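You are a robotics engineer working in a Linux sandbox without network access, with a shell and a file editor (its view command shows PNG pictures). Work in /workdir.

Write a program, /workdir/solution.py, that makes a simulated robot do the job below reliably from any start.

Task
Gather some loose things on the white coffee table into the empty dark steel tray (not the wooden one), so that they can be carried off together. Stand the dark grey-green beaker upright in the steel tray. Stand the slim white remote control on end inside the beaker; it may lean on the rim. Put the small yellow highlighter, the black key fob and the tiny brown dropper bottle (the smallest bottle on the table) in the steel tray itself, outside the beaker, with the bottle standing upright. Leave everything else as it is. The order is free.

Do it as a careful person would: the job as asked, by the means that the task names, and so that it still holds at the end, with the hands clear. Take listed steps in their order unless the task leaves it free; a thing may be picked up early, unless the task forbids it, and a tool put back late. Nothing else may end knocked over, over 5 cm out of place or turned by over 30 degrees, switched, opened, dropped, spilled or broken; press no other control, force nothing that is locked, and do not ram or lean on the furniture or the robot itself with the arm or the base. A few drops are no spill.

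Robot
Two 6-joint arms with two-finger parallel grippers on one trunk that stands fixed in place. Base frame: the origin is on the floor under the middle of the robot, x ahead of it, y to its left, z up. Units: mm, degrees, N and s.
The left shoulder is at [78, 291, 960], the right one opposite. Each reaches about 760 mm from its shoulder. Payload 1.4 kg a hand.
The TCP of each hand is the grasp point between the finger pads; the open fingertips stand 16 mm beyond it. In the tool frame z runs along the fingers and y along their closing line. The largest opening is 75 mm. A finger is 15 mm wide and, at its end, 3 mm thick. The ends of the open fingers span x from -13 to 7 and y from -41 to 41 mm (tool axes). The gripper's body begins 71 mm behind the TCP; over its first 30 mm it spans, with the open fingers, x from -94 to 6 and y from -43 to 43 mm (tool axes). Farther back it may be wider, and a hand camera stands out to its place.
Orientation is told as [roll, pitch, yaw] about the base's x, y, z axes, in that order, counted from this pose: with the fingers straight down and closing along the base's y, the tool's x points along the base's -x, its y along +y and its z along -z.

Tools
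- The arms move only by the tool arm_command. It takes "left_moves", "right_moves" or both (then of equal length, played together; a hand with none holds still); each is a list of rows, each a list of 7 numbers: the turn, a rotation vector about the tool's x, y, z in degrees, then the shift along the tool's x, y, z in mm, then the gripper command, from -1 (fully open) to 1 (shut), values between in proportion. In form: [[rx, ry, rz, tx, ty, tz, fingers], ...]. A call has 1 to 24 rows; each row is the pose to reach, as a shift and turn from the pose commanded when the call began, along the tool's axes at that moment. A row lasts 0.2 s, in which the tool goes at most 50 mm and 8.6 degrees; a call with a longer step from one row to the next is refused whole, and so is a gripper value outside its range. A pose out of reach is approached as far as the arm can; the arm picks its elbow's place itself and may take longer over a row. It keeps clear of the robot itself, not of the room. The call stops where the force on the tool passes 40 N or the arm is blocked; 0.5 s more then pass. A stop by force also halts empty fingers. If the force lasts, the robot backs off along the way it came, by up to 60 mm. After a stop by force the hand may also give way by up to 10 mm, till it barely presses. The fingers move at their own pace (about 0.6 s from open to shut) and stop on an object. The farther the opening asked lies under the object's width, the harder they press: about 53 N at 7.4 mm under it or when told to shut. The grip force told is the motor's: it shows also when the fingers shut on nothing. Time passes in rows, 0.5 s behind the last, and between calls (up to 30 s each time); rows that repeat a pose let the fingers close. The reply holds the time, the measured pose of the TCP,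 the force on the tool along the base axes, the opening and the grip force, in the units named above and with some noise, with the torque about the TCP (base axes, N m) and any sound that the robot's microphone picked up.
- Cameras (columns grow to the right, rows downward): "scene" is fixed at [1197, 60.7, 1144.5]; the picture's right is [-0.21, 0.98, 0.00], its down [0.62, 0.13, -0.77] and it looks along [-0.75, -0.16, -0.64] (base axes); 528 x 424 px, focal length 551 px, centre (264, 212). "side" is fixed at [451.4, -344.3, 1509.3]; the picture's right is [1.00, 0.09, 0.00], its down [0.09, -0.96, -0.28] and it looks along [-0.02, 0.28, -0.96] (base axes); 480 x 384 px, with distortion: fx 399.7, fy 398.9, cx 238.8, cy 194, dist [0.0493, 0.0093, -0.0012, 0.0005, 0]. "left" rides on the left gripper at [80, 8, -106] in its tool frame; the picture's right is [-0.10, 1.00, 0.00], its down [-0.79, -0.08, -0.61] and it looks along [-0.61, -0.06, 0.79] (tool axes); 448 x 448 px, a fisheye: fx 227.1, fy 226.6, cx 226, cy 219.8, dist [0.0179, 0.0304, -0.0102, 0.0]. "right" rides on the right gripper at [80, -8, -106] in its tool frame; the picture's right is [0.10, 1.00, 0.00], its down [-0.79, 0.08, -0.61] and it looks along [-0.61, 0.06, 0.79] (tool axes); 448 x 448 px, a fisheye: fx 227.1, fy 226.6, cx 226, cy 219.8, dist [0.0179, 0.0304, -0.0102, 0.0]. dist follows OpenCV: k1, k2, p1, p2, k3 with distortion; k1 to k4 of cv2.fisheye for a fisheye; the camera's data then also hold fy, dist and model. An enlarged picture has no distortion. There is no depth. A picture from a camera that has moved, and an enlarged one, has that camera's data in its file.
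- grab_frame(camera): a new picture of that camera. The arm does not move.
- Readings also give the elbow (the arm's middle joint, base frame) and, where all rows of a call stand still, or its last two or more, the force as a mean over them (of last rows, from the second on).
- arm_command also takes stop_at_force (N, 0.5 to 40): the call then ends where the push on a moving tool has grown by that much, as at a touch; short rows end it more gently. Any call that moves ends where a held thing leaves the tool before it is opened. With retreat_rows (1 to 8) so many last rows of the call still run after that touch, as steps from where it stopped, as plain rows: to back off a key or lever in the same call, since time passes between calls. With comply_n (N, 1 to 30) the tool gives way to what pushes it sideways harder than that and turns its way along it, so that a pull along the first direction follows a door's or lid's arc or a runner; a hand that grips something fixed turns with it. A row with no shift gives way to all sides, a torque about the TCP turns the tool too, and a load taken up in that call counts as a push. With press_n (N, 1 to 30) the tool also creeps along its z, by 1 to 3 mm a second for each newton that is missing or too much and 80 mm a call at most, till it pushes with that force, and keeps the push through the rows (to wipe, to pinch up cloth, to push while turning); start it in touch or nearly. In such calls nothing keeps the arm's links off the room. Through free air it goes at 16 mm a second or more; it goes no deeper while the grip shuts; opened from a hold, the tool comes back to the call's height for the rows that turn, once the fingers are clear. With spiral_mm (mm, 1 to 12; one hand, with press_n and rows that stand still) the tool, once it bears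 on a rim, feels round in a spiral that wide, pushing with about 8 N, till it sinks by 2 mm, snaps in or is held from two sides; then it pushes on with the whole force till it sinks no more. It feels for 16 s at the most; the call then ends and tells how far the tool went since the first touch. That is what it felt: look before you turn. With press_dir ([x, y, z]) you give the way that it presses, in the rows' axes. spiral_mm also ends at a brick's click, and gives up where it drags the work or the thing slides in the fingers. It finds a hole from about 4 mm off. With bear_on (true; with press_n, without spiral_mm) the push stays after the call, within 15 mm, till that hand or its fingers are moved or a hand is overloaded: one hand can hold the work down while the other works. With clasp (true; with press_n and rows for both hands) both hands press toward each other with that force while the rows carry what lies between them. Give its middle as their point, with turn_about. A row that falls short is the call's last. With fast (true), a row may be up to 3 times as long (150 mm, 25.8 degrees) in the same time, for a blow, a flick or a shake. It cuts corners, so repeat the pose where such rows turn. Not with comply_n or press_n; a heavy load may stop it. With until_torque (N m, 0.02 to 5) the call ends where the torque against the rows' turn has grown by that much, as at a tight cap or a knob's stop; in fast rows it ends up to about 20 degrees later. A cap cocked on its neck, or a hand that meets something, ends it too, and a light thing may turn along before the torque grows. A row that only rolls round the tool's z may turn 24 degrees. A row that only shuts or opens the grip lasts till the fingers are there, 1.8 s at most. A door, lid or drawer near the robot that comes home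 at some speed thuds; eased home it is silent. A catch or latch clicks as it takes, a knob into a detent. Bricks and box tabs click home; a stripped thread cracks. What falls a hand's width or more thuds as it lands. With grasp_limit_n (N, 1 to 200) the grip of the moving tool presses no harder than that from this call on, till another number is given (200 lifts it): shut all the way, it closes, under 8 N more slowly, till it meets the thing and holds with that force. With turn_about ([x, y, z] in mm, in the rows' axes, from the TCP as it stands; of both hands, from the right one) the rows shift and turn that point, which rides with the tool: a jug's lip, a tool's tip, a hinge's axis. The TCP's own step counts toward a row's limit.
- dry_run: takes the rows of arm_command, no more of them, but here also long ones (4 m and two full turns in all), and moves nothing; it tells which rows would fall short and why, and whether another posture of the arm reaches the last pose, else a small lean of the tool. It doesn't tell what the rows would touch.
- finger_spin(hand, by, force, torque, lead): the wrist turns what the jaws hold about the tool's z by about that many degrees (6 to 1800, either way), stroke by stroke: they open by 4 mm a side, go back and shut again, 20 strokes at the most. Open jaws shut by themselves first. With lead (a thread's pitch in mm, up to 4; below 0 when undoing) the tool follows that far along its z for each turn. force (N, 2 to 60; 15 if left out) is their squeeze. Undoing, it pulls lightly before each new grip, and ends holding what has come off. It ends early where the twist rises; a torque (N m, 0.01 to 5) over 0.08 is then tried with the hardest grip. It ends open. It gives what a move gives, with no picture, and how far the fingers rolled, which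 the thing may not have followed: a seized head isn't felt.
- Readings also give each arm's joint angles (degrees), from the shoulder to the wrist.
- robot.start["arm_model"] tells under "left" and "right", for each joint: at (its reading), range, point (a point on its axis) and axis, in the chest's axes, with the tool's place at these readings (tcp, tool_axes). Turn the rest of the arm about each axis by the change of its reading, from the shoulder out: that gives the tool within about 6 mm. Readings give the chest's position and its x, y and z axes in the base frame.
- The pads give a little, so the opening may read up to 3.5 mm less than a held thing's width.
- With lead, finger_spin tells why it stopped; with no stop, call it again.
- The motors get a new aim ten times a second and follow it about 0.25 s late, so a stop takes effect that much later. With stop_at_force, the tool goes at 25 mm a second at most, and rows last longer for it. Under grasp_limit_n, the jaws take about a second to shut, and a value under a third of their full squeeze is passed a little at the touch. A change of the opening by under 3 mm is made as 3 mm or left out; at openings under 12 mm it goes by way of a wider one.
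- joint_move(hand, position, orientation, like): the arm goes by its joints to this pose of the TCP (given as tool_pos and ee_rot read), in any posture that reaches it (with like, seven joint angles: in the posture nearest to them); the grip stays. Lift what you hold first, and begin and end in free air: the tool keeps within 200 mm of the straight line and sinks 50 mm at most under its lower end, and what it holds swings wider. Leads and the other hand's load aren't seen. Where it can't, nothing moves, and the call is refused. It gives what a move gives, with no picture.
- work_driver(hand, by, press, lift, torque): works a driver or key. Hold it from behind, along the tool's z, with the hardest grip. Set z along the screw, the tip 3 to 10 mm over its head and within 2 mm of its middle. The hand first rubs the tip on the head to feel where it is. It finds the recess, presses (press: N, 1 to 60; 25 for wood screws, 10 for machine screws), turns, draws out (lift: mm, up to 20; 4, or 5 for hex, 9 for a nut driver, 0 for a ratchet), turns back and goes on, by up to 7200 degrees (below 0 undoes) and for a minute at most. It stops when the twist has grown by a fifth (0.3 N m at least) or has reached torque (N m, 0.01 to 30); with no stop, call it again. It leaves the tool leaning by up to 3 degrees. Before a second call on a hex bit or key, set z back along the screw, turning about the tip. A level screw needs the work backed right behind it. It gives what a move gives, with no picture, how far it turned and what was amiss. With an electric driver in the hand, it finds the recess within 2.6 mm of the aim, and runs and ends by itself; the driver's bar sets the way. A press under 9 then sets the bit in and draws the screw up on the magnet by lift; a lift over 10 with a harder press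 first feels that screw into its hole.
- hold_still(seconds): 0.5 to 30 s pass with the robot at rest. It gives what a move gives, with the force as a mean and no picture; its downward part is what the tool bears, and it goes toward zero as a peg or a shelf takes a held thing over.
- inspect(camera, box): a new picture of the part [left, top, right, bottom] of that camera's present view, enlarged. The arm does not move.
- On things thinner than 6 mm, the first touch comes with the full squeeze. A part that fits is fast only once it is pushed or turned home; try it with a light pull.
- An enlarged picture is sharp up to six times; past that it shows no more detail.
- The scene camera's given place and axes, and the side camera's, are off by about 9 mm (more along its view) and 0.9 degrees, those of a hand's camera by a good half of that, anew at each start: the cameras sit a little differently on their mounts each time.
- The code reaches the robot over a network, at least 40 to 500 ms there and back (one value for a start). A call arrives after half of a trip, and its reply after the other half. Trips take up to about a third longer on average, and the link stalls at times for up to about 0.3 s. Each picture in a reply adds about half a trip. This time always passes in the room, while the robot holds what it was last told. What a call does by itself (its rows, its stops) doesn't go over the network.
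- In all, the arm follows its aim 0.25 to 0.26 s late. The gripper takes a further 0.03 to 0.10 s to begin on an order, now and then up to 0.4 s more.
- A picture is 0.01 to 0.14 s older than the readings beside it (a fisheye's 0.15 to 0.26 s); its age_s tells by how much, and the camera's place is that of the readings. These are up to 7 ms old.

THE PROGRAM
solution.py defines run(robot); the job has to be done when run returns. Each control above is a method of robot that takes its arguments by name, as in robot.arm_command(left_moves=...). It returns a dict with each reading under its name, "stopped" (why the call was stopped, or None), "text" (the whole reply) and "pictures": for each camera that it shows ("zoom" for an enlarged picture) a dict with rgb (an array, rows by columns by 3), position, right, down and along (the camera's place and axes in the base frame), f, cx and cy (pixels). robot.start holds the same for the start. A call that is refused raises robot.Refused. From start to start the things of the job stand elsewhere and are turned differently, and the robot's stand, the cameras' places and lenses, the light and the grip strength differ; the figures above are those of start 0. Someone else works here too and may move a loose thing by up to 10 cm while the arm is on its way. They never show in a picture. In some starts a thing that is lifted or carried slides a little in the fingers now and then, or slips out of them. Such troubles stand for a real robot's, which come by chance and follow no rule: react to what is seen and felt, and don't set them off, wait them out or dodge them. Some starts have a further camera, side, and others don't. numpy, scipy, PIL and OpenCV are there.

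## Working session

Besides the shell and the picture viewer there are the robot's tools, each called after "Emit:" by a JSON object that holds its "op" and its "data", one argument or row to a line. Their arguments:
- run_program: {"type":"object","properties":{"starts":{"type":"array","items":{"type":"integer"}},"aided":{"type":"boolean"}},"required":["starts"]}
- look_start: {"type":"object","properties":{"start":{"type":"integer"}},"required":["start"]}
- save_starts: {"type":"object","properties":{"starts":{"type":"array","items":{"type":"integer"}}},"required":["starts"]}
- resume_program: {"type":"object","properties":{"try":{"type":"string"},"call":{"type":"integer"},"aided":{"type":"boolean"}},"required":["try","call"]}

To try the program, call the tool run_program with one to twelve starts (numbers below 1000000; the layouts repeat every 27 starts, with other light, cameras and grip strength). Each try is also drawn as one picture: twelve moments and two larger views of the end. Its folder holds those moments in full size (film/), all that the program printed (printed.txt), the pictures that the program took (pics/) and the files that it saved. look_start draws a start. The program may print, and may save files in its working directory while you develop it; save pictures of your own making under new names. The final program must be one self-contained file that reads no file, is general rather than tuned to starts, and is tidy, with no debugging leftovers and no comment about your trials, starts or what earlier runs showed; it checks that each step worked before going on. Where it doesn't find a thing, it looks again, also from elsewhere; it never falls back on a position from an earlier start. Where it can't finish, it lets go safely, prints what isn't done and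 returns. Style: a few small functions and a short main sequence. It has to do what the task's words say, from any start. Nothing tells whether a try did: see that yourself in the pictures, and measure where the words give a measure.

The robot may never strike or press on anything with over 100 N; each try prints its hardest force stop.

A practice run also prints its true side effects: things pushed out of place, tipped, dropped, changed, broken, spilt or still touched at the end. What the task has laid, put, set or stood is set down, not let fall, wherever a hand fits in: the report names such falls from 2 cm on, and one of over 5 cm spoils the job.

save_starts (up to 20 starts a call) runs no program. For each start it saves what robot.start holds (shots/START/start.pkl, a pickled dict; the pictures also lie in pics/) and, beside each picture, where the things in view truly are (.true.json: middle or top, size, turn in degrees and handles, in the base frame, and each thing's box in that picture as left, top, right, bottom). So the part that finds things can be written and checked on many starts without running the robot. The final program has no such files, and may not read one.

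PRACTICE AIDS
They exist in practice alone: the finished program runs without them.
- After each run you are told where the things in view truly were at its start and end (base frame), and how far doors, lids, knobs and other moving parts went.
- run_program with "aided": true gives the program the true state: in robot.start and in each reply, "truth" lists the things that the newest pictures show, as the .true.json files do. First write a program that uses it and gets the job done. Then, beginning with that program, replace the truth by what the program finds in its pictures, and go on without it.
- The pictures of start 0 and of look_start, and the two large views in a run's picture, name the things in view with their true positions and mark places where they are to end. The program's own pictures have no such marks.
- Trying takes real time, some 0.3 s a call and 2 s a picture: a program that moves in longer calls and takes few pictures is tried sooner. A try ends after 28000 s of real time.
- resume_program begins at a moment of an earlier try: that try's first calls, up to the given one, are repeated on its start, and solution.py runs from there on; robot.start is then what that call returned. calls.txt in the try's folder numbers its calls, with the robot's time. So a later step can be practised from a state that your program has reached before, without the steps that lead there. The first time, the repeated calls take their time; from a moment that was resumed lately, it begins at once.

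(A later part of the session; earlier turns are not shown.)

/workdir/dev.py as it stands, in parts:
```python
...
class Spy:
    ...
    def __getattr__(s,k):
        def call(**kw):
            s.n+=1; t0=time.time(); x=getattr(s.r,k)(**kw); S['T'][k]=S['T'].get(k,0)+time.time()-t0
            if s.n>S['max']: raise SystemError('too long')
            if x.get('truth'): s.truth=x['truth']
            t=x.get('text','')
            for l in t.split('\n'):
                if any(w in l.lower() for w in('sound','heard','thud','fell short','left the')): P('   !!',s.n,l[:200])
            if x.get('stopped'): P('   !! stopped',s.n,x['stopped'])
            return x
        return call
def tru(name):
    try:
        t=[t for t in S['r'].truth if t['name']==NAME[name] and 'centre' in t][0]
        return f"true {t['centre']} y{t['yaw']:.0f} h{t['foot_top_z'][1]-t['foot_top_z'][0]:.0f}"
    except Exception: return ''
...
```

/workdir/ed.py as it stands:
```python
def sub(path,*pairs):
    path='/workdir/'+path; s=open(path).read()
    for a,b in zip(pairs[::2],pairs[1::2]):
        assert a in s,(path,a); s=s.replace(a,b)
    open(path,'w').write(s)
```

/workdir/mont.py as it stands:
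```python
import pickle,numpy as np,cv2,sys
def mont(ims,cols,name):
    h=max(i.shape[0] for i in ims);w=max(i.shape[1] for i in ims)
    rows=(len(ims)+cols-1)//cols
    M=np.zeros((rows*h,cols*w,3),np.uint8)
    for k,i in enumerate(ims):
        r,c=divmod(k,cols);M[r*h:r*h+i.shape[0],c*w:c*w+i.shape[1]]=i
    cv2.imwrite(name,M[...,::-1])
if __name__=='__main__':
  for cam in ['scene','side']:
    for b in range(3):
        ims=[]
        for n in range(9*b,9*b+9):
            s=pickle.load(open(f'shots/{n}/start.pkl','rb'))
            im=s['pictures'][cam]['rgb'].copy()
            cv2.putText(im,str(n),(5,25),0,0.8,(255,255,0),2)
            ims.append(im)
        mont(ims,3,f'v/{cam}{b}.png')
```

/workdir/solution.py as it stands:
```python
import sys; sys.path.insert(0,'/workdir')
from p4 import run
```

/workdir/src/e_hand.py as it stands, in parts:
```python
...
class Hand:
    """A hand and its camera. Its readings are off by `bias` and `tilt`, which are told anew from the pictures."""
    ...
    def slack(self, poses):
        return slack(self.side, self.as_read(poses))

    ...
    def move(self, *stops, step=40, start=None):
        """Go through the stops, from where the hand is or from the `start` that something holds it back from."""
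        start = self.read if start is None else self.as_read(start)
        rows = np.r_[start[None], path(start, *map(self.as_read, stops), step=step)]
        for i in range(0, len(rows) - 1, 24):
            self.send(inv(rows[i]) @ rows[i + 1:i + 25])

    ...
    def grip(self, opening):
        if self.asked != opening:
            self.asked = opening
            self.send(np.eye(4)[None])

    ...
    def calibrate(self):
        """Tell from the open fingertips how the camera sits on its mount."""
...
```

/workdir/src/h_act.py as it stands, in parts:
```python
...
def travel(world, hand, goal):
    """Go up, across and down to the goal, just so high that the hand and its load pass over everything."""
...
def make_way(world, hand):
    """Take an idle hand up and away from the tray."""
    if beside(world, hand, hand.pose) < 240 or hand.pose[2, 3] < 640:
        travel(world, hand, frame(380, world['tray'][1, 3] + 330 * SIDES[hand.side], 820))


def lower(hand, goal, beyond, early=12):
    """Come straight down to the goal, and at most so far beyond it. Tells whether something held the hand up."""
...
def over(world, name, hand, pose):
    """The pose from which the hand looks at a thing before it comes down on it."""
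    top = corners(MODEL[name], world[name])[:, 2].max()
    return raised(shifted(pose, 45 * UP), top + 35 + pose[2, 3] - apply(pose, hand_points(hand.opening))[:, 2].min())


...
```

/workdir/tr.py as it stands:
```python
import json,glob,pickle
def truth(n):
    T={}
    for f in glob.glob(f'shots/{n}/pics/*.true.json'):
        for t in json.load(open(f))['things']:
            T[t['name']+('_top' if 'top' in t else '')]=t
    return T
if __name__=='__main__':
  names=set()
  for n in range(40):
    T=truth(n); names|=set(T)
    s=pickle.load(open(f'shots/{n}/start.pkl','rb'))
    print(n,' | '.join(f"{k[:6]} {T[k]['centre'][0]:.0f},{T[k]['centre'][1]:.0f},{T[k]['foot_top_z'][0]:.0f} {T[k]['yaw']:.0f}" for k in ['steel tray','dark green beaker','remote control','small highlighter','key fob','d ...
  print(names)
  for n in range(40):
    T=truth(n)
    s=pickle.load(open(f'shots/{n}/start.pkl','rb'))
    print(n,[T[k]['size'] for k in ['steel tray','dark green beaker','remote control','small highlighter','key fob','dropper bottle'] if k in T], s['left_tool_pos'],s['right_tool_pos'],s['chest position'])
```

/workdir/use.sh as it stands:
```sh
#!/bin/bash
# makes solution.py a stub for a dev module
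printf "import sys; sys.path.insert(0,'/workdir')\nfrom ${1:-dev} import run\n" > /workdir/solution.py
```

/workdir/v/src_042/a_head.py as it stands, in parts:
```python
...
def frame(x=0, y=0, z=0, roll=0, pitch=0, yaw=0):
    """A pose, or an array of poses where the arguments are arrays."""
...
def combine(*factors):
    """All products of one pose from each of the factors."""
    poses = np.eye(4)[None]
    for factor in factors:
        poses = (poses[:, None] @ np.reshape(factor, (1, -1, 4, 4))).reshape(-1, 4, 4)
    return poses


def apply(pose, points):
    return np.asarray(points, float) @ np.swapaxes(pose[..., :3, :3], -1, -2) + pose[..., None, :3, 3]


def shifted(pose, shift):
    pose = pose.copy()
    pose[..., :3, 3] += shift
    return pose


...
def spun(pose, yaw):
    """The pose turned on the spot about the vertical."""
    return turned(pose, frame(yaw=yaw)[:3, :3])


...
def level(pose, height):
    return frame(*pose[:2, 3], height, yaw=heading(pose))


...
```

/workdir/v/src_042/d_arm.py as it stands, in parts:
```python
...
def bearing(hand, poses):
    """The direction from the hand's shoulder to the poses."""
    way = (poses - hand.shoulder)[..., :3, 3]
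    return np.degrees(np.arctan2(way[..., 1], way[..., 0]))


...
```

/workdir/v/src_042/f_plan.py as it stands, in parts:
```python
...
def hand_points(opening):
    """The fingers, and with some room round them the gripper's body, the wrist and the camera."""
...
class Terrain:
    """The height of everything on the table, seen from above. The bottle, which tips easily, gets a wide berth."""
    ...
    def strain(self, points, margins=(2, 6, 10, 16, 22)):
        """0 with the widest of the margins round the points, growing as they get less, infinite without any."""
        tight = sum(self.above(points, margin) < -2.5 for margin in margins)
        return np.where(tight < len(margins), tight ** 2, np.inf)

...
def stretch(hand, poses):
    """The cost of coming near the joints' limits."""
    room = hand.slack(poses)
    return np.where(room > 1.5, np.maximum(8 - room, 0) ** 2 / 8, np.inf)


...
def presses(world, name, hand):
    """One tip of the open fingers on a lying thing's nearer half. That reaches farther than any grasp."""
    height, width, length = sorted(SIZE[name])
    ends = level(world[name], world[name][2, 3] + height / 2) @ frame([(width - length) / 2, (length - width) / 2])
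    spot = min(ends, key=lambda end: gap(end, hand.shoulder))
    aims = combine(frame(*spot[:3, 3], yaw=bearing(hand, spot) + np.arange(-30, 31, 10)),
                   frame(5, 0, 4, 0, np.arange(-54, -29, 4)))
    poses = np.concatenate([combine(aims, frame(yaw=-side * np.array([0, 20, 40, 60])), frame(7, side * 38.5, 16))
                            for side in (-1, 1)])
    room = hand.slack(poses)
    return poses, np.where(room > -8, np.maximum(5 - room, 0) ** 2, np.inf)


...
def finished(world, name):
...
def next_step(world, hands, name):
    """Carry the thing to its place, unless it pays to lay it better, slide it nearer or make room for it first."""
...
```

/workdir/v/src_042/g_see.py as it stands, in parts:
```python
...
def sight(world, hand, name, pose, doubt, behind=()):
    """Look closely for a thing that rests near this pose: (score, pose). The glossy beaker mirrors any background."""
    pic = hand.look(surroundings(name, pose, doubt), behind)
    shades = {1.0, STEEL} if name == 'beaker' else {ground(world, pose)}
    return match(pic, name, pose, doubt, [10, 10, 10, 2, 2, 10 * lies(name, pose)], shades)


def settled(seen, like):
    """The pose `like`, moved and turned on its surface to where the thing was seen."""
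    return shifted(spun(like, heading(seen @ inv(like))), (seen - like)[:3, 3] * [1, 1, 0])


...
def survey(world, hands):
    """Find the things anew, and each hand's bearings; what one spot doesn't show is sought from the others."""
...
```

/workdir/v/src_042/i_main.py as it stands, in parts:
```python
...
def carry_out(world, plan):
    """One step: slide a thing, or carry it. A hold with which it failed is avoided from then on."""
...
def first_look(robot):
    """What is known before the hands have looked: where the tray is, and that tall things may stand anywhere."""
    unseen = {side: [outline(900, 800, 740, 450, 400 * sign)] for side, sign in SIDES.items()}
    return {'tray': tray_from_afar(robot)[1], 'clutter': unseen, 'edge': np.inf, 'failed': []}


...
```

Emit:
{"op": "resume_program", "data": {
  "try": "043_start400",
  "call": 230,
  "aided": true
}}

```text
start 400: the program ran to its end; ended at 308 s after 10 calls; force stops 0; side effects: none; picture: runs/051_start400/film.png
truly, at the start (base frame, mm): dark green beaker middle [615.0, -319.0, 479.0], turned 22.0 degrees; steel tray top [495.0, 18.0, 427.0], turned 90.0 degrees; remote control middle [378.0, -308.0, 433.0], turned -101.0 degrees; tea cup top [615.0, -319.0, 430.0], turned 22.0 degrees; small highlighter middle [410.0, 234.0, 431.0], turned -44.0 degrees; key fob middle [641.0, 231.0, 432.0], turned 14.0 degrees; dropper bottle middle [330.0, 190.0, 459.0], turned -90.0 degrees; lid middle [330.0, 190.0, 488.0], turned -90.0 degrees; tall red tea tin lid middle [417.0, 385.0, 667.0], turned -92.0 degrees; tall red tea tin middle [417.0, 385.0, 569.0], turned -92.0 degrees; round red tea caddy lid middle [586.0, 374.0, 634.0], turned -90.0 degrees; steel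 tray middle [495.0, 18.0, 449.0], turned 90.0 degrees; orange tea tin lid middle [414.0, 479.0, 630.0], turned -92.0 degrees; round red tea caddy middle [586.0, 374.0, 548.0], turned -90.0 degrees; slim red tea caddy lid middle [539.0, 462.0, 614.0], turned -90.0 degrees; orange tea tin middle [414.0, 479.0, 548.0], turned -92.0 degrees
truly, at the end (base frame, mm): dark green beaker middle [615.0, -319.0, 479.0], turned 22.0 degrees; steel tray top [496.0, 18.0, 427.0], turned 90.0 degrees; remote control middle [378.0, -308.0, 433.0], turned -101.0 degrees; tea cup top [615.0, -319.0, 430.0], turned 22.0 degrees; small highlighter middle [369.0, 12.0, 435.0], turned 60.0 degrees; key fob middle [627.0, 233.0, 432.0], turned 14.0 degrees; dropper bottle middle [490.0, 66.0, 463.0], turned -52.0 degrees; lid middle [490.0, 66.0, 492.0], turned -52.0 degrees; tall red tea tin middle [417.0, 385.0, 569.0], turned -92.0 degrees; round red tea caddy middle [586.0, 374.0, 548.0], turned -90.0 degrees; steel tray middle [496.0, 18.0, 449.0], turned 90.0 degrees; tall red tea tin lid middle [417.0, 385.0, 667.0], turned -92.0 degrees; round red tea caddy lid middle [586.0, 374.0, 634.0], turned -90.0 degrees; slim red tea caddy middle [539.0, 462.0, 537.0], turned -90.0 degrees; orange tea tin middle [414.0, 479.0, 548.0], turned -92.0 degrees; slim red tea caddy lid middle [539.0, 462.0, 614.0], turned -90.0 degrees
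start tip [616.8 222.2 426.2] [1.9, -0.4, -1.1] [([641.0, 231.0, 432.0], 14.0)] []
leg tip [608.4 223.2 425. ] [3.3, -0.4, -0.5] [([639.0, 231.0, 432.0], 14.0)] []
leg tip [424.1 237.6 411.6] [3.3, 1.7, 5.0] [([627.0, 233.0, 432.0], 14.0)] []
leg tip [445.4 233.4 426.8] [-0.7, 0.1, 3.8] [([627.0, 233.0, 432.0], 14.0)] []
leg tip [440.3 235.3 472.4] [-0.7, -0.1, -3.8] [([627.0, 233.0, 432.0], 14.0)] []
```

Emit:
{"op": "resume_program", "data": {
  "try": "043_start400",
  "call": 184,
  "aided": true
}}

```text
start 400: the program ran to its end; ended at 251 s after 10 calls; force stops 0; side effects: none; picture: runs/052_start400/film.png
truly, at the start (base frame, mm): dark green beaker middle [615.0, -319.0, 479.0], turned 22.0 degrees; steel tray top [495.0, 18.0, 427.0], turned 90.0 degrees; remote control middle [378.0, -308.0, 433.0], turned -101.0 degrees; tea cup top [615.0, -319.0, 430.0], turned 22.0 degrees; small highlighter middle [410.0, 234.0, 431.0], turned -44.0 degrees; key fob middle [641.0, 231.0, 432.0], turned 14.0 degrees; dropper bottle middle [330.0, 190.0, 459.0], turned -90.0 degrees; lid middle [330.0, 190.0, 488.0], turned -90.0 degrees; tall red tea tin lid middle [417.0, 385.0, 667.0], turned -92.0 degrees; tall red tea tin middle [417.0, 385.0, 569.0], turned -92.0 degrees; round red tea caddy lid middle [586.0, 374.0, 634.0], turned -90.0 degrees; steel tray middle [495.0, 18.0, 449.0], turned 90.0 degrees; orange tea tin lid middle [414.0, 479.0, 630.0], turned -92.0 degrees; round red tea caddy middle [586.0, 374.0, 548.0], turned -90.0 degrees; slim red tea caddy lid middle [539.0, 462.0, 614.0], turned -90.0 degrees; orange tea tin middle [414.0, 479.0, 548.0], turned -92.0 degrees
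truly, at the end (base frame, mm): dark green beaker middle [615.0, -319.0, 479.0], turned 22.0 degrees; steel tray top [489.0, 19.0, 427.0], turned 91.0 degrees; remote control middle [378.0, -308.0, 433.0], turned -101.0 degrees; tea cup top [615.0, -319.0, 430.0], turned 22.0 degrees; small highlighter middle [363.0, 11.0, 435.0], turned 61.0 degrees; key fob middle [641.0, 231.0, 432.0], turned 14.0 degrees; dropper bottle middle [483.0, 67.0, 463.0], turned -51.0 degrees; lid middle [483.0, 67.0, 492.0], turned -51.0 degrees; tall red tea tin middle [417.0, 385.0, 569.0], turned -92.0 degrees; steel tray middle [489.0, 19.0, 449.0], turned 91.0 degrees; round red tea caddy middle [586.0, 374.0, 548.0], turned -90.0 degrees; tall red tea tin lid middle [417.0, 385.0, 667.0], turned -92.0 degrees; round red tea caddy lid middle [586.0, 374.0, 634.0], turned -90.0 degrees; orange tea tin middle [414.0, 479.0, 548.0], turned -92.0 degrees; slim red tea caddy middle [539.0, 462.0, 537.0], turned -90.0 degrees; slim red tea caddy lid middle [539.0, 462.0, 614.0], turned -90.0 degrees
start tip [613.3 218.8 423.8] [0.5, 0.4, 0.2] [([641.0, 231.0, 432.0], 14.0)] []
leg tip [603.3 221.5 424.2] [-1.3, 0.5, 5.7] [([641.0, 231.0, 432.0], 14.0)] []
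leg tip [421.7 237.1 410.6] [3.2, 0.5, 4.2] [([641.0, 231.0, 432.0], 14.0)] []
leg tip [442.4 232.8 425.2] [0.3, 0.6, 2.0] [([641.0, 231.0, 432.0], 14.0)] []
leg tip [435.8 232.2 468.9] [0.1, 1.1, -4.1] [([641.0, 231.0, 432.0], 14.0)] []
```

```bash
cd /workdir; cat > p5.py <<'E'
from dv import *
import dv, traceback
def run(robot):
    f=open('out.txt','w'); P=lambda *a: print(*a,file=f,flush=True)
    hands, world = [Hand(robot, side) for side in ('right', 'left')], first_look(robot)
    for hand in hands: hand.calibrate()
    survey(world,hands); h=hands[1]; make_way(world,hands[0])
    def truth():
        b=robot.grab_frame(camera='scene')
        t=[t for t in b['truth'] if t['name']=='key fob' and 'centre' in t]
        return np.r_[t[0]['centre'][:2],t[0]['yaw']] if t else np.full(3,np.nan)
    for name in ('bottle','highlighter'):
        while not finished(world,name): carry_out(world,next_step(world,hands,name))
    def trial(pitch,spin,side,to,bend=15,step=20):
        def pose_of():
            spot=level(world['fob'],world['fob'][2,3]+7.5)
            return combine(frame(*spot[:3,3],yaw=bearing(h,spot)-side*0),frame(0,0,4,0,pitch),frame(yaw=-side*spin),frame(7,side*38.5,16))[0]
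        h.grip(OPEN)
        for k in range(2):
            travel(world,h,over(world,'fob',h,pose_of()))
            s,seen=sight(world,h,'fob',world['fob'],35)
            if s<SURE: survey(world,hands); continue
            e=(seen-world['fob'])[:3,3].clip([-16,-16,-40],[16,16,40]); h.bias,world['fob']=h.bias+e,settled(shifted(seen,-e),world['fob'])
            break
        travel(world,h,over(world,'fob',h,pose_of()))
        t0=truth(); lower(h,pose_of(),15)
        wrist=frame(*apply(h.pose,[[44,0,240]])[0],yaw=bearing(h,h.pose)); start=h.pose
        bent=wrist@frame(pitch=bend)@inv(wrist)@start; way=np.r_[np.array(to)-world['fob'][:2,3],0]
        stops=[start,bent,shifted(bent,way),shifted(start,way),shifted(start,way+50*UP)]
        for i,(a,b) in enumerate(zip(stops,stops[1:])):
            h.move(b,step=step if i==1 else 20,start=a)
        h.move(shifted(h.pose,40*UP)); t1=truth()
        P(f'pitch {pitch} spin {spin} side {side} bend {bend} step {step} down',np.round(-100*start[2,:3]),'slack %.0f'%h.slack(start),'way',way[:2],'fob',t0,'moved',t1-t0)
        if np.isfinite(t1-t0).all(): world['fob']=spun(shifted(world['fob'],np.r_[(t1-t0)[:2],0]),(t1-t0)[2])
        else: survey(world,hands)
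    y=world['tray'][1,3]+270
    try:
        for pitch,spin,side in TESTS:
            if abs(world['fob'][0,3]-530)>25 or abs(world['fob'][1,3]-y)>25: trial(-34,0,1,(530,y))
            trial(pitch,spin,side,world['fob'][:2,3]+[-45,0])
    except Exception: P(traceback.format_exc())
TESTS=[(p,s,1 if (i+j)%2 else -1) for i,p in enumerate((-54,-46,-38)) for j,s in enumerate((0,10,20,30,40,60))]
E
./use.sh p5
```

```text
(no output)
```

Emit:
{"op": "run_program", "data": {
  "starts": [406,433],
  "aided": true
}}

```text
start 406: the program ran to its end; ended at 282 s after 244 calls; force stops 1, the hardest at 40 N; side effects: round caddy was pushed out of place; red tin/cap is still touched; picture: runs/053_start406/film.png
truly, at the start (base frame, mm): dark green beaker middle [557.0, -343.0, 479.0], turned 148.0 degrees; steel tray top [537.0, -86.0, 427.0], turned 93.0 degrees; remote control middle [365.0, -309.0, 433.0], turned 140.0 degrees; tea cup top [557.0, -343.0, 430.0], turned 148.0 degrees; small highlighter middle [566.0, 173.0, 431.0], turned -50.0 degrees; key fob middle [579.0, 258.0, 432.0], turned 11.0 degrees; dropper bottle middle [330.0, 190.0, 459.0], turned -90.0 degrees; lid middle [330.0, 190.0, 488.0], turned -90.0 degrees; tall red tea tin lid middle [417.0, 385.0, 667.0], turned -92.0 degrees; tall red tea tin middle [417.0, 385.0, 569.0], turned -92.0 degrees; round red tea caddy lid middle [586.0, 374.0, 634.0], turned -90.0 degrees; orange tea tin lid middle [414.0, 479.0, 630.0], turned -92.0 degrees; round red tea caddy middle [586.0, 374.0, 548.0], turned -90.0 degrees; steel tray middle [537.0, -86.0, 449.0], turned 93.0 degrees; slim red tea caddy lid middle [539.0, 462.0, 614.0], turned -90.0 degrees; orange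 tea tin middle [414.0, 479.0, 548.0], turned -92.0 degrees
truly, at the end (base frame, mm): dark green beaker middle [557.0, -343.0, 479.0], turned 148.0 degrees; steel tray top [537.0, -86.0, 427.0], turned 93.0 degrees; remote control middle [365.0, -309.0, 433.0], turned 140.0 degrees; tea cup top [557.0, -343.0, 430.0], turned 148.0 degrees; small highlighter middle [430.0, -85.0, 435.0], turned -57.0 degrees; key fob middle [579.0, 258.0, 432.0], turned 11.0 degrees; dropper bottle middle [484.0, -17.0, 463.0], turned -104.0 degrees; round red tea caddy lid middle [632.0, 408.0, 634.0], turned -62.0 degrees; slim red tea caddy lid middle [537.0, 461.0, 614.0], turned -90.0 degrees; round red tea caddy middle [632.0, 408.0, 548.0], turned -62.0 degrees; tall red tea tin lid middle [403.0, 391.0, 667.0], turned -91.0 degrees; slim red tea caddy middle [538.0, 460.0, 537.0], turned -90.0 degrees; tall red tea tin middle [401.0, 391.0, 569.0], turned -91.0 degrees; orange tea tin lid middle [413.0, 482.0, 630.0], turned -92.0 degrees; navy box middle [776.0, 392.0, 480.0], turned -80.0 degrees; orange tea tin middle [413.0, 482.0, 548.0], turned -92.0 degrees

start 433: the program ran to its end; ended at 270 s after 240 calls; force stops 0; side effects: red tin tipped; red tin was pushed out of place; tea tray was pushed out of place; red tin/cap is still touched; picture: runs/053_start433/film.png
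truly, at the start (base frame, mm): dark green beaker middle [557.0, -343.0, 479.0], turned 148.0 degrees; steel tray top [537.0, -86.0, 427.0], turned 93.0 degrees; remote control middle [365.0, -309.0, 433.0], turned 140.0 degrees; tea cup top [557.0, -343.0, 430.0], turned 148.0 degrees; small highlighter middle [566.0, 172.0, 431.0], turned -50.0 degrees; key fob middle [579.0, 258.0, 432.0], turned 11.0 degrees; dropper bottle middle [330.0, 190.0, 459.0], turned -90.0 degrees; lid middle [330.0, 190.0, 488.0], turned -90.0 degrees; tall red tea tin lid middle [417.0, 385.0, 667.0], turned -92.0 degrees; tall red tea tin middle [417.0, 385.0, 569.0], turned -92.0 degrees; round red tea caddy lid middle [586.0, 374.0, 634.0], turned -90.0 degrees; orange tea tin lid middle [414.0, 479.0, 630.0], turned -92.0 degrees; round red tea caddy middle [586.0, 374.0, 548.0], turned -90.0 degrees; slim red tea caddy lid middle [539.0, 461.0, 614.0], turned -90.0 degrees; orange tea tin middle [414.0, 479.0, 548.0], turned -92.0 degrees; steel tray middle [537.0, -86.0, 449.0], turned 93.0 degrees
truly, at the end (base frame, mm): dark green beaker middle [557.0, -343.0, 479.0], turned 148.0 degrees; steel tray top [537.0, -86.0, 427.0], turned 93.0 degrees; remote control middle [365.0, -309.0, 433.0], turned 140.0 degrees; tea cup top [557.0, -343.0, 430.0], turned 148.0 degrees; small highlighter middle [425.0, -77.0, 435.0], turned -76.0 degrees; key fob middle [579.0, 258.0, 432.0], turned 11.0 degrees; dropper bottle middle [505.0, -15.0, 463.0], turned -123.0 degrees; navy box middle [710.0, 361.0, 478.0], turned -87.0 degrees; round red tea caddy middle [551.0, 393.0, 543.0], turned -79.0 degrees; round red tea caddy lid middle [550.0, 393.0, 629.0], turned -79.0 degrees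; tall red tea tin lid middle [476.0, 372.0, 525.0], turned -104.0 degrees; toothpick holder lid middle [753.0, 469.0, 546.0], turned -95.0 degrees; toothpick holder middle [754.0, 469.0, 502.0], turned -95.0 degrees; slim red tea caddy middle [479.0, 460.0, 531.0], turned -98.0 degrees; slim red tea caddy lid middle [477.0, 461.0, 608.0], turned -98.0 degrees; wooden tea tray middle [557.0, 485.0, 442.0], turned -100.0 degrees
```

```bash
cd /workdir && cat runs/053_start406/out.txt | tail -5; cat > p5.py <<'E'
from dv import *
import dv, traceback
def run(robot):
    f=open('out.txt','w'); P=lambda *a: print(*a,file=f,flush=True)
    hands, world = [Hand(robot, side) for side in ('right', 'left')], first_look(robot)
    for hand in hands: hand.calibrate()
    survey(world,hands); h=hands[1]; make_way(world,hands[0])
    def truth():
        b=robot.grab_frame(camera='scene')
        t=[t for t in b['truth'] if t['name']=='key fob' and 'centre' in t]
        return np.r_[t[0]['centre'][:2],t[0]['yaw']] if t else np.full(3,np.nan)
    for name in ('bottle','highlighter'):
        while not finished(world,name): carry_out(world,next_step(world,hands,name))
    def trial(pitch,spin,sides,to,bend=15,step=20):
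        def pose_of():
            spot=level(world['fob'],world['fob'][2,3]+7.5); way=np.r_[np.array(to)-world['fob'][:2,3],0]
            poses=np.concatenate([combine(frame(*spot[:3,3],yaw=bearing(h,spot)+np.arange(-30,31,10)),frame(0,0,4,0,pitch),frame(yaw=-side*spin),frame(7,side*38.5,16)) for side in sides])
            T=Terrain(world,'fob'); pts=hand_points(OPEN)
            c=np.max([T.strain(apply(shifted(poses,k*way),pts)-12*UP) for k in (0,.3,.6,1)],0)+np.maximum(6-h.slack(poses),0)**2+abs(np.tile(np.arange(-30,31,10),len(sides)))/30
            return poses[c.argmin()] if c.min()<12 else None
        h.grip(OPEN)
        if pose_of() is None: return P(pitch,spin,'no room')
        for k in range(2):
            travel(world,h,over(world,'fob',h,pose_of()))
            s,seen=sight(world,h,'fob',world['fob'],35)
            if s<SURE: survey(world,hands); continue
            e=(seen-world['fob'])[:3,3].clip([-16,-16,-40],[16,16,40]); h.bias,world['fob']=h.bias+e,settled(shifted(seen,-e),world['fob'])
            break
        pose=pose_of()
        if pose is None: return P(pitch,spin,'no room')
        travel(world,h,over(world,'fob',h,pose))
        t0=truth(); lower(h,pose,15)
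        wrist=frame(*apply(h.pose,[[44,0,240]])[0],yaw=bearing(h,h.pose)); start=h.pose
        bent=wrist@frame(pitch=bend)@inv(wrist)@start; way=np.r_[np.array(to)-world['fob'][:2,3],0]
        stops=[start,bent,shifted(bent,way),shifted(start,way),shifted(start,way+50*UP)]
        for i,(a,b) in enumerate(zip(stops,stops[1:])):
            h.move(b,step=step if i==1 else 20,start=a)
        h.move(shifted(h.pose,40*UP)); t1=truth()
        P(f'pitch {pitch} spin {spin} bend {bend} step {step} down',np.round(-100*start[2,:3]),'slack %.0f'%h.slack(start),'way',way[:2],'fob',t0,'moved',t1-t0)
        if np.isfinite(t1-t0).all(): world['fob']=spun(shifted(world['fob'],np.r_[(t1-t0)[:2],0]),(t1-t0)[2])
        else: survey(world,hands)
    y=world['tray'][1,3]+275
    try:
        for pitch,spin,side in TESTS:
            if abs(world['fob'][0,3]-530)>25 or abs(world['fob'][1,3]-y)>20: trial(-34,0,(-1,1),(530,y))
            trial(pitch,spin,side,world['fob'][:2,3]+[-45,0])
    except Exception: P(traceback.format_exc())
TESTS=[(p,s,(-1,1)) for i,p in enumerate((-54,-46,-38)) for j,s in enumerate((0,10,20,30,40,60))]
E
```

```text
    ~~~~~~~~~^^^^^^^^^^^^^^^^^^^^^^^^^^^^^^^^^^^
  File "/workdir/src/e_hand.py", line 70, in send
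    raise Setback(f"the {self.side} arm was stopped: {self.reading['stopped']}")
dv.Setback: the left arm was stopped: stopped in row 5 (left hand): the force on the tool passed its limit at 40 N (the readings are from after the stop); the commanded pose is now the measured one
```

Emit:
{"op": "run_program", "data": {
  "starts": [406,433],
  "aided": true
}}

```text
start 406: the program ran to its end; ended at 1075 s after 1106 calls; force stops 0; side effects: none; picture: runs/054_start406/film.png
truly, at the start (base frame, mm): dark green beaker middle [557.0, -343.0, 479.0], turned 148.0 degrees; steel tray top [537.0, -86.0, 427.0], turned 93.0 degrees; remote control middle [365.0, -309.0, 433.0], turned 140.0 degrees; tea cup top [557.0, -343.0, 430.0], turned 148.0 degrees; small highlighter middle [566.0, 173.0, 431.0], turned -50.0 degrees; key fob middle [579.0, 258.0, 432.0], turned 11.0 degrees; dropper bottle middle [330.0, 190.0, 459.0], turned -90.0 degrees; lid middle [330.0, 190.0, 488.0], turned -90.0 degrees; tall red tea tin lid middle [417.0, 385.0, 667.0], turned -92.0 degrees; tall red tea tin middle [417.0, 385.0, 569.0], turned -92.0 degrees; round red tea caddy lid middle [586.0, 374.0, 634.0], turned -90.0 degrees; orange tea tin lid middle [414.0, 479.0, 630.0], turned -92.0 degrees; round red tea caddy middle [586.0, 374.0, 548.0], turned -90.0 degrees; steel tray middle [537.0, -86.0, 449.0], turned 93.0 degrees; slim red tea caddy lid middle [539.0, 462.0, 614.0], turned -90.0 degrees; orange tea tin middle [414.0, 479.0, 548.0], turned -92.0 degrees
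truly, at the end (base frame, mm): dark green beaker middle [557.0, -343.0, 479.0], turned 148.0 degrees; steel tray top [537.0, -86.0, 427.0], turned 93.0 degrees; remote control middle [365.0, -309.0, 433.0], turned 140.0 degrees; tea cup top [557.0, -343.0, 430.0], turned 148.0 degrees; small highlighter middle [437.0, -83.0, 435.0], turned -58.0 degrees; key fob middle [507.0, 197.0, 432.0], turned -6.0 degrees; dropper bottle middle [492.0, -18.0, 463.0], turned -103.0 degrees; round red tea caddy middle [586.0, 374.0, 548.0], turned -90.0 degrees; lid middle [492.0, -18.0, 492.0], turned -103.0 degrees; tall red tea tin middle [417.0, 385.0, 569.0], turned -92.0 degrees; round red tea caddy lid middle [586.0, 374.0, 634.0], turned -90.0 degrees; tall red tea tin lid middle [417.0, 385.0, 667.0], turned -92.0 degrees; slim red tea caddy middle [539.0, 462.0, 537.0], turned -90.0 degrees; slim red tea caddy lid middle [539.0, 462.0, 614.0], turned -90.0 degrees; steel tray middle [537.0, -86.0, 449.0], turned 93.0 degrees; orange tea tin middle [414.0, 479.0, 548.0], turned -92.0 degrees

start 433: the program crashed; ended at 133 s after 108 calls; force stops 0; side effects: none; picture: runs/054_start433/film.png
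truly, at the start (base frame, mm): dark green beaker middle [557.0, -343.0, 479.0], turned 148.0 degrees; steel tray top [537.0, -86.0, 427.0], turned 93.0 degrees; remote control middle [365.0, -309.0, 433.0], turned 140.0 degrees; tea cup top [557.0, -343.0, 430.0], turned 148.0 degrees; small highlighter middle [566.0, 172.0, 431.0], turned -50.0 degrees; key fob middle [579.0, 258.0, 432.0], turned 11.0 degrees; dropper bottle middle [330.0, 190.0, 459.0], turned -90.0 degrees; lid middle [330.0, 190.0, 488.0], turned -90.0 degrees; tall red tea tin lid middle [417.0, 385.0, 667.0], turned -92.0 degrees; tall red tea tin middle [417.0, 385.0, 569.0], turned -92.0 degrees; round red tea caddy lid middle [586.0, 374.0, 634.0], turned -90.0 degrees; orange tea tin lid middle [414.0, 479.0, 630.0], turned -92.0 degrees; round red tea caddy middle [586.0, 374.0, 548.0], turned -90.0 degrees; slim red tea caddy lid middle [539.0, 461.0, 614.0], turned -90.0 degrees; orange tea tin middle [414.0, 479.0, 548.0], turned -92.0 degrees; steel tray middle [537.0, -86.0, 449.0], turned 93.0 degrees
truly, at the end (base frame, mm): dark green beaker middle [557.0, -343.0, 479.0], turned 148.0 degrees; steel tray top [537.0, -86.0, 427.0], turned 93.0 degrees; remote control middle [365.0, -309.0, 433.0], turned 140.0 degrees; tea cup top [557.0, -343.0, 430.0], turned 148.0 degrees; small highlighter middle [660.0, 192.0, 431.0], turned -49.0 degrees; key fob middle [579.0, 258.0, 432.0], turned 11.0 degrees; dropper bottle middle [507.0, -16.0, 463.0], turned -122.0 degrees; lid middle [507.0, -16.0, 492.0], turned -122.0 degrees; round red tea caddy middle [586.0, 374.0, 548.0], turned -90.0 degrees; round red tea caddy lid middle [586.0, 374.0, 634.0], turned -90.0 degrees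; steel tray middle [537.0, -86.0, 449.0], turned 93.0 degrees; tall red tea tin middle [417.0, 385.0, 569.0], turned -92.0 degrees; slim red tea caddy middle [539.0, 461.0, 537.0], turned -90.0 degrees; navy box middle [777.0, 394.0, 480.0], turned -80.0 degrees; slim red tea caddy lid middle [539.0, 461.0, 614.0], turned -90.0 degrees; tall red tea tin lid middle [417.0, 385.0, 667.0], turned -92.0 degrees
Traceback (most recent call last):
  File "/workdir/p5.py", line 13, in run
    while not finished(world,name): carry_out(world,next_step(world,hands,name))
                                    ~~~~~~~~~^^^^^^^^^^^^^^^^^^^^^^^^^^^^^^^^^^^
  File "/workdir/src/i_main.py", line 5, in carry_out
    plan = approach(world, plan)
  File "/workdir/src/h_act.py", line 74, in approach
    raise Setback(f'the {name} is not where it was')
dv.Setback: the highlighter is not where it was
```

```bash
cd /workdir && cat runs/054_start406/out.txt | sed -e 's/\. / /g' -e 's/\.\]/]/g' -e 's/  */ /g' -e 's/bend 15 step 20 //'
```

```text
pitch -34 spin 0 down [-57 0 -82] slack 14 way [-21.9 -68.2] fob [579 258 11] moved [-88 -25 -13]
pitch -54 spin 0 down [-82 0 -57] slack 5 way [-45 0] fob [491 233 -2] moved [ 0 0 -1]
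pitch -34 spin 0 down [-58 -0 -81] slack 22 way [ 66.1 -43.2] fob [491 233 -3] moved [ 58 -32 0]
pitch -54 spin 10 down [-82 15 -56] slack 12 way [-45 0] fob [549 201 -3] moved [0 0 0]
pitch -54 spin 20 down [-78 29 -55] slack 12 way [-45 0] fob [549 201 -3] moved [1 0 0]
pitch -54 spin 30 down [-72 41 -56] slack 13 way [-45 0] fob [550 201 -3] moved [0 0 0]
pitch -54 spin 40 down [-64 53 -55] slack 12 way [-45 0] fob [550 201 -3] moved [-1 0 0]
pitch -54 spin 60 down [-41 72 -56] slack 12 way [-45 0] fob [549 201 -3] moved [-52 5 0]
pitch -34 spin 0 down [-59 0 -81] slack 21 way [ 60.1 -16.2] fob [497 206 -3] moved [ 58 -12 0]
pitch -46 spin 0 down [-74 0 -67] slack 15 way [-45 0] fob [555 194 -3] moved [-46 8 0]
pitch -34 spin 0 down [-59 -0 -81] slack 21 way [ 48.1 -12.2] fob [509 202 -3] moved [47 -8 0]
pitch -46 spin 10 down [-72 13 -68] slack 16 way [-45 0] fob [556 194 -3] moved [-47 8 0]
pitch -34 spin 0 down [-60 0 -80] slack 21 way [ 48.1 -12.2] fob [509 202 -3] moved [46 -7 0]
pitch -46 spin 20 down [-69 25 -68] slack 17 way [-45 0] fob [555 195 -3] moved [-47 7 0]
pitch -34 spin 0 down [-59 -0 -81] slack 21 way [ 49.1 -12.2] fob [508 202 -3] moved [41 -7 -1]
pitch -46 spin 30 down [-64 37 -67] slack 17 way [-45 0] fob [549 195 -4] moved [-46 5 1]
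pitch -34 spin 0 down [-59 -0 -81] slack 21 way [ 54.1 -10.2] fob [503 200 -3] moved [52 -8 0]
pitch -46 spin 40 down [-58 48 -66] slack 16 way [-45 0] fob [555 192 -3] moved [-48 7 0]
pitch -34 spin 0 down [-59 -0 -81] slack 21 way [50.1 -9.2] fob [507 199 -3] moved [47 -4 0]
pitch -46 spin 60 down [-37 64 -68] slack 16 way [-45 0] fob [554 195 -3] moved [-48 3 0]
pitch -34 spin 0 down [-58 -0 -81] slack 21 way [51.1 -8.2] fob [506 198 -3] moved [41 -4 -1]
pitch -38 spin 0 down [-64 -0 -77] slack 18 way [-45 0] fob [547 194 -4] moved [-48 9 0]
pitch -34 spin 0 down [-59 0 -81] slack 21 way [ 58.1 -13.2] fob [499 203 -4] moved [47 -5 0]
pitch -38 spin 10 down [-63 11 -77] slack 19 way [-45 0] fob [546 198 -4] moved [-47 9 -1]
pitch -34 spin 0 down [-59 -0 -81] slack 21 way [ 58.1 -17.2] fob [499 207 -5] moved [ 56 -14 1]
pitch -38 spin 20 down [-61 22 -77] slack 18 way [-45 0] fob [555 193 -4] moved [-60 11 -2]
pitch -34 spin 0 down [-58 -0 -82] slack 22 way [ 62.1 -14.2] fob [495 204 -6] moved [ 59 -13 0]
pitch -38 spin 30 down [-57 33 -75] slack 18 way [-45 0] fob [554 191 -6] moved [-46 8 0]
pitch -34 spin 0 down [-59 0 -81] slack 21 way [49.1 -9.2] fob [508 199 -6] moved [50 -7 0]
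pitch -38 spin 40 down [-50 42 -76] slack 18 way [-45 0] fob [558 192 -6] moved [-50 6 0]
pitch -34 spin 0 down [-58 -0 -81] slack 21 way [49.1 -8.2] fob [508 198 -6] moved [48 -5 0]
pitch -38 spin 60 down [-32 55 -77] slack 18 way [-45 0] fob [556 193 -6] moved [-49 4 0]
```

```bash
cd /workdir; python - <<'E'
from dv import *
print('spin  ',*[f'{s:9d}' for s in (0,20,40,50,60,70,80,90)])
for pitch in (-34,-38,-42,-44,-46,-48,-50,-54,-58):
    row=[]
    for spin in (0,20,40,50,60,70,80,90):
        bestr=0;
        for yaw in range(-40,41,5):
            r=np.arange(500,620.)
            P=combine(frame(60+r,300,440,yaw=yaw),frame(pitch=pitch),frame(yaw=-spin),frame(7,38.5,16))
            ok=slack('left',P)>0
            if ok.any() and r[ok].max()>bestr: bestr=r[ok].max(); d=-P[0,2,:3]; by=yaw
        row.append(f'{bestr:4.0f}/{(abs(d[0])+.4*abs(d[1]))/abs(d[2]):.2f}')
    print(pitch,'  ',*row)
E
```

```text
spin           0        20        40        50        60        70        80        90
-34     561/0.67  549/0.73  545/0.69  548/0.64  552/0.57  558/0.48  564/0.38  571/0.27
-38     571/0.78  561/0.84  558/0.80  560/0.74  564/0.66  569/0.56  574/0.44  579/0.31
-42     579/0.90  572/0.97  569/0.92  571/0.85  574/0.76  577/0.65  581/0.51  585/0.36
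-44     582/0.97  576/1.04  573/0.99  575/0.92  577/0.82  581/0.69  584/0.55  587/0.39
-46     584/1.04  579/1.11  577/1.06  578/0.98  580/0.88  583/0.74  586/0.59  588/0.41
-48     586/1.11  582/1.20  580/1.14  581/1.05  583/0.94  585/0.80  587/0.63  588/0.44
-50     587/1.19  583/1.28  582/1.22  583/1.13  584/1.01  586/0.86  587/0.68  587/0.48
-54     585/1.38  585/1.48  584/1.41  584/1.31  585/1.16  585/0.99  585/0.78  583/0.55
-58     579/1.60  581/1.72  581/1.64  581/1.52  581/1.35  580/1.15  577/0.91  572/0.64
```

```bash
cd /workdir && python - <<'E'
from ed import sub
sub('src/f_plan.py','''    """One tip of the open fingers on a lying thing's nearer half. That reaches farther than any grasp."""
''','''    """One tip of the open fingers on a lying thing's nearer half. That reaches farther than any grasp.

    A finger that lies too flat touches with its slippery edge instead of its pad.
    """
''','np.arange(-54, -29, 4)','np.arange(-50, -29, 4)',
'''    room = hand.slack(poses)
    return poses, np.where(room > -8, np.maximum(5 - room, 0) ** 2, np.inf)
''','''    room, flat = hand.slack(poses), (.7 - poses[:, 2, 2]).clip(0)
    return poses, np.where(room > -8, np.maximum(5 - room, 0) ** 2 + 200 * flat, np.inf)
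''')
sub('dev.py',"""            if x.get('stopped'):""","""            for l in t.split('\\n'):
                if 'out of reach' in l:
                    fr=sys._getframe(1); who=[]
                    while fr:
                        if '/src/' in fr.f_code.co_filename: who.append(fr.f_code.co_name+':'+str(fr.f_lineno))
                        fr=fr.f_back
                    P('   SHORT',s.n,len(list(kw.values())[0]),'rows',l.split('can: ')[-1][:110].replace('(1 is at the shoulder)',''),*who[2:5])
            if x.get('stopped'):""")
E
./use.sh; cat t5.py | head -40; (time python t5.py $(seq 0 26)) 2>&1 | tail -34 | cut -c1-220
```

```text
from dv import *
from tr import truth
class Stub:
    def __init__(s,side): s.side=side; s.pose=frame(450,150*SIDES[side],800); s.bias=np.zeros(3); s.load=None; s.camera=Picture(frame(-80,8*SIDES[side],106),0,0)
    shoulder=property(lambda s: shifted(shoulder(s.side),-s.bias))
    def slack(s,p): return slack(s.side,shifted(p,s.bias))
def world_of(n):
    t=truth(n); T=list(t.values()); w={k:true_pose(T,k) for k in NAME}
    bx,by=w['bottle'][:2,3]; 
    tin=[v for k,v in t.items() if k=='tall red tea tin']
    if tin: bx,by=tin[0]['centre'][0]-87,tin[0]['centre'][1]-195
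    w['clutter']={'left':[outline(500,500,490,bx+245,by+115+250),outline(450,450,700,bx+245,by+115+250)]}
    w['failed']=[]; w['edge']=w['bottle'][0,3]-14
    return w
if __name__=='__main__':
  for a in sys.argv[1:]:
    n=int(a); w=world_of(n%27); s=f'{n}: '; t0=time.time(); hands=[Stub('left'),Stub('right')]
    rng=np.random.default_rng(n+1)
    if n>=27:
        for h in hands: h.bias=np.random.default_rng(n).normal(0,7,3)
    for i in range(14):
        p=next_plan(w,hands)
        if not p: break
        w[p.name]=p.goal
        if n>=27:
            w[p.name]=spun(shifted(p.goal,rng.normal(0,3,3)*[1,1,0]),rng.normal(0,20 if p.holds is presses else 3))
        s+=f"{p.hand.side[0].upper()}{p.name[:3]}:{p.places.__name__[:4]}({p.cost:.0f}) "
    print(s,'OK' if all(finished(w,k) for k in SIZE) else 'FAIL',round(time.time()-t0),flush=True)
0: Lbot:tray(10) Rbot:asid(32) Lhig:near(21) Lhig:tray(10) Lfob:near(45) Lfob:tray(25) Rbea:tray(6) Rrem:in_b(5)  OK 8
1: Lbot:tray(8) Lfob:tray(19) Rfob:asid(26) Lhig:tray(13) Rbea:tray(5) Rrem:in_b(4)  OK 4
2: Lbot:tray(6) Lhig:tray(6) Lfob:near(29) Lfob:tray(11) Rbea:tray(11) Rrem:in_b(5)  OK 4
3: Lbot:tray(5) Lhig:tray(15) Lfob:near(23) Lfob:tray(10) Rbea:tray(6) Rrem:in_b(5)  OK 4
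4: Lbot:tray(5) Lhig:tray(7) Lfob:tray(13) Rbea:tray(5) Rrem:hand(17) Rrem:in_b(5)  OK 3
5: Lbot:tray(5) Lhig:tray(10) Lfob:tray(19) Rbea:tray(5) Rrem:in_b(5)  OK 2
6: Lbot:tray(5) Lhig:tray(5) Lfob:tray(15) Rbea:tray(5) Rrem:in_b(5)  OK 2
7: Lbot:tray(7) Lhig:tray(12) Lfob:near(30) Lfob:tray(16) Rbea:tray(5) Rrem:in_b(5)  OK 5
8: Lbot:tray(9) Rbot:asid(24) Lfob:tray(13) Lhig:tray(23) Rbea:tray(7) Rrem:hand(17) Rrem:in_b(5)  OK 7
9: Lbot:tray(6) Lhig:tray(13) Lfob:near(50) Lfob:tray(15) Rbea:tray(4) Rrem:in_b(5)  OK 5
10: Lbot:tray(15) Rbot:asid(26) Lhig:tray(17) Lfob:near(69) Rhig:asid(40) Lfob:tray(18) Rbea:tray(8) Rrem:in_b(9)  OK 6
11: Lbot:tray(6) Lhig:near(23) Lhig:tray(5) Lfob:tray(19) Rbea:tray(7) Rrem:hand(17) Rrem:in_b(5)  OK 5
12: Lbot:tray(9) Lhig:near(28) Lhig:tray(17) Rbot:asid(34) Lfob:tray(21) Rbea:tray(6) Rrem:hand(24) Rrem:in_b(7)  OK 7
13: Lbot:tray(7) Lfob:tray(8) Lhig:near(30) Lhig:tray(16) Rbea:tray(6) Rrem:in_b(5)  OK 3
14: Lbot:tray(5) Lhig:tray(11) Lfob:near(21) Lfob:tray(9) Rbea:tray(6) Rrem:hand(18) Rrem:in_b(5)  OK 5
15: Lbot:tray(6) Lhig:tray(8) Lfob:near(59) Lfob:tray(17) Rbea:tray(5) Rrem:hand(17) Rrem:in_b(5)  OK 6
16: Lbot:tray(8) Lhig:tray(31) Lfob:near(48) Lfob:near(29) Lfob:tray(18) Rbea:tray(6) Rrem:hand(18) Rrem:in_b(5)  OK 8
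17: Lbot:tray(10) Rbot:asid(20) Lhig:tray(10) Lfob:near(53) Lfob:tray(24) Rbea:tray(6) Rrem:in_b(14)  OK 8
18: Lbot:tray(6) Lhig:tray(5) Lfob:tray(13) Rbea:tray(6) Rrem:hand(17) Rrem:in_b(5)  OK 3
19: Lbot:tray(5) Lhig:tray(6) Lfob:near(28) Lfob:tray(16) Rbea:tray(6) Rrem:in_b(5)  OK 4
20: Lbot:tray(7) Lhig:tray(10) Lfob:near(51) Rhig:asid(19) Lfob:tray(8) Rbea:tray(5) Rrem:hand(18) Rrem:in_b(5)  OK 13
21: Lbot:tray(6) Lhig:tray(20) Lfob:near(24) Lfob:tray(11) Rbea:tray(5) Rrem:in_b(5)  OK 8
22: Lbot:tray(7) Lhig:tray(15) Lfob:near(33) Lfob:tray(11) Rbea:tray(5) Rrem:in_b(5)  OK 4
23: Lbot:tray(7) Lhig:tray(14) Lfob:near(40) Rhig:asid(25) Lfob:tray(14) Rbea:tray(5) Rrem:hand(18) Rrem:in_b(5)  OK 10
24: Lbot:tray(7) Lhig:near(18) Lhig:tray(6) Lfob:near(31) Lfob:tray(18) Rbea:tray(7) Rrem:in_b(6)  OK 6
25: Lbot:tray(7) Lhig:tray(6) Lfob:near(29) Lfob:tray(16) Rbea:tray(5) Rrem:in_b(5)  OK 5
26: Lbot:tray(5) Lfob:near(15) Lfob:tray(5) Lhig:tray(10) Rbea:tray(5) Rrem:in_b(5)  OK 6

real	2m31.218s
user	2m27.015s
sys	0m4.335s
```

```bash
cd /workdir && nproc && (OMP_NUM_THREADS=1 python t5.py $(seq 27 107) > t5_out.txt 2>&1 &) ; echo started
```

```text
2
started
```

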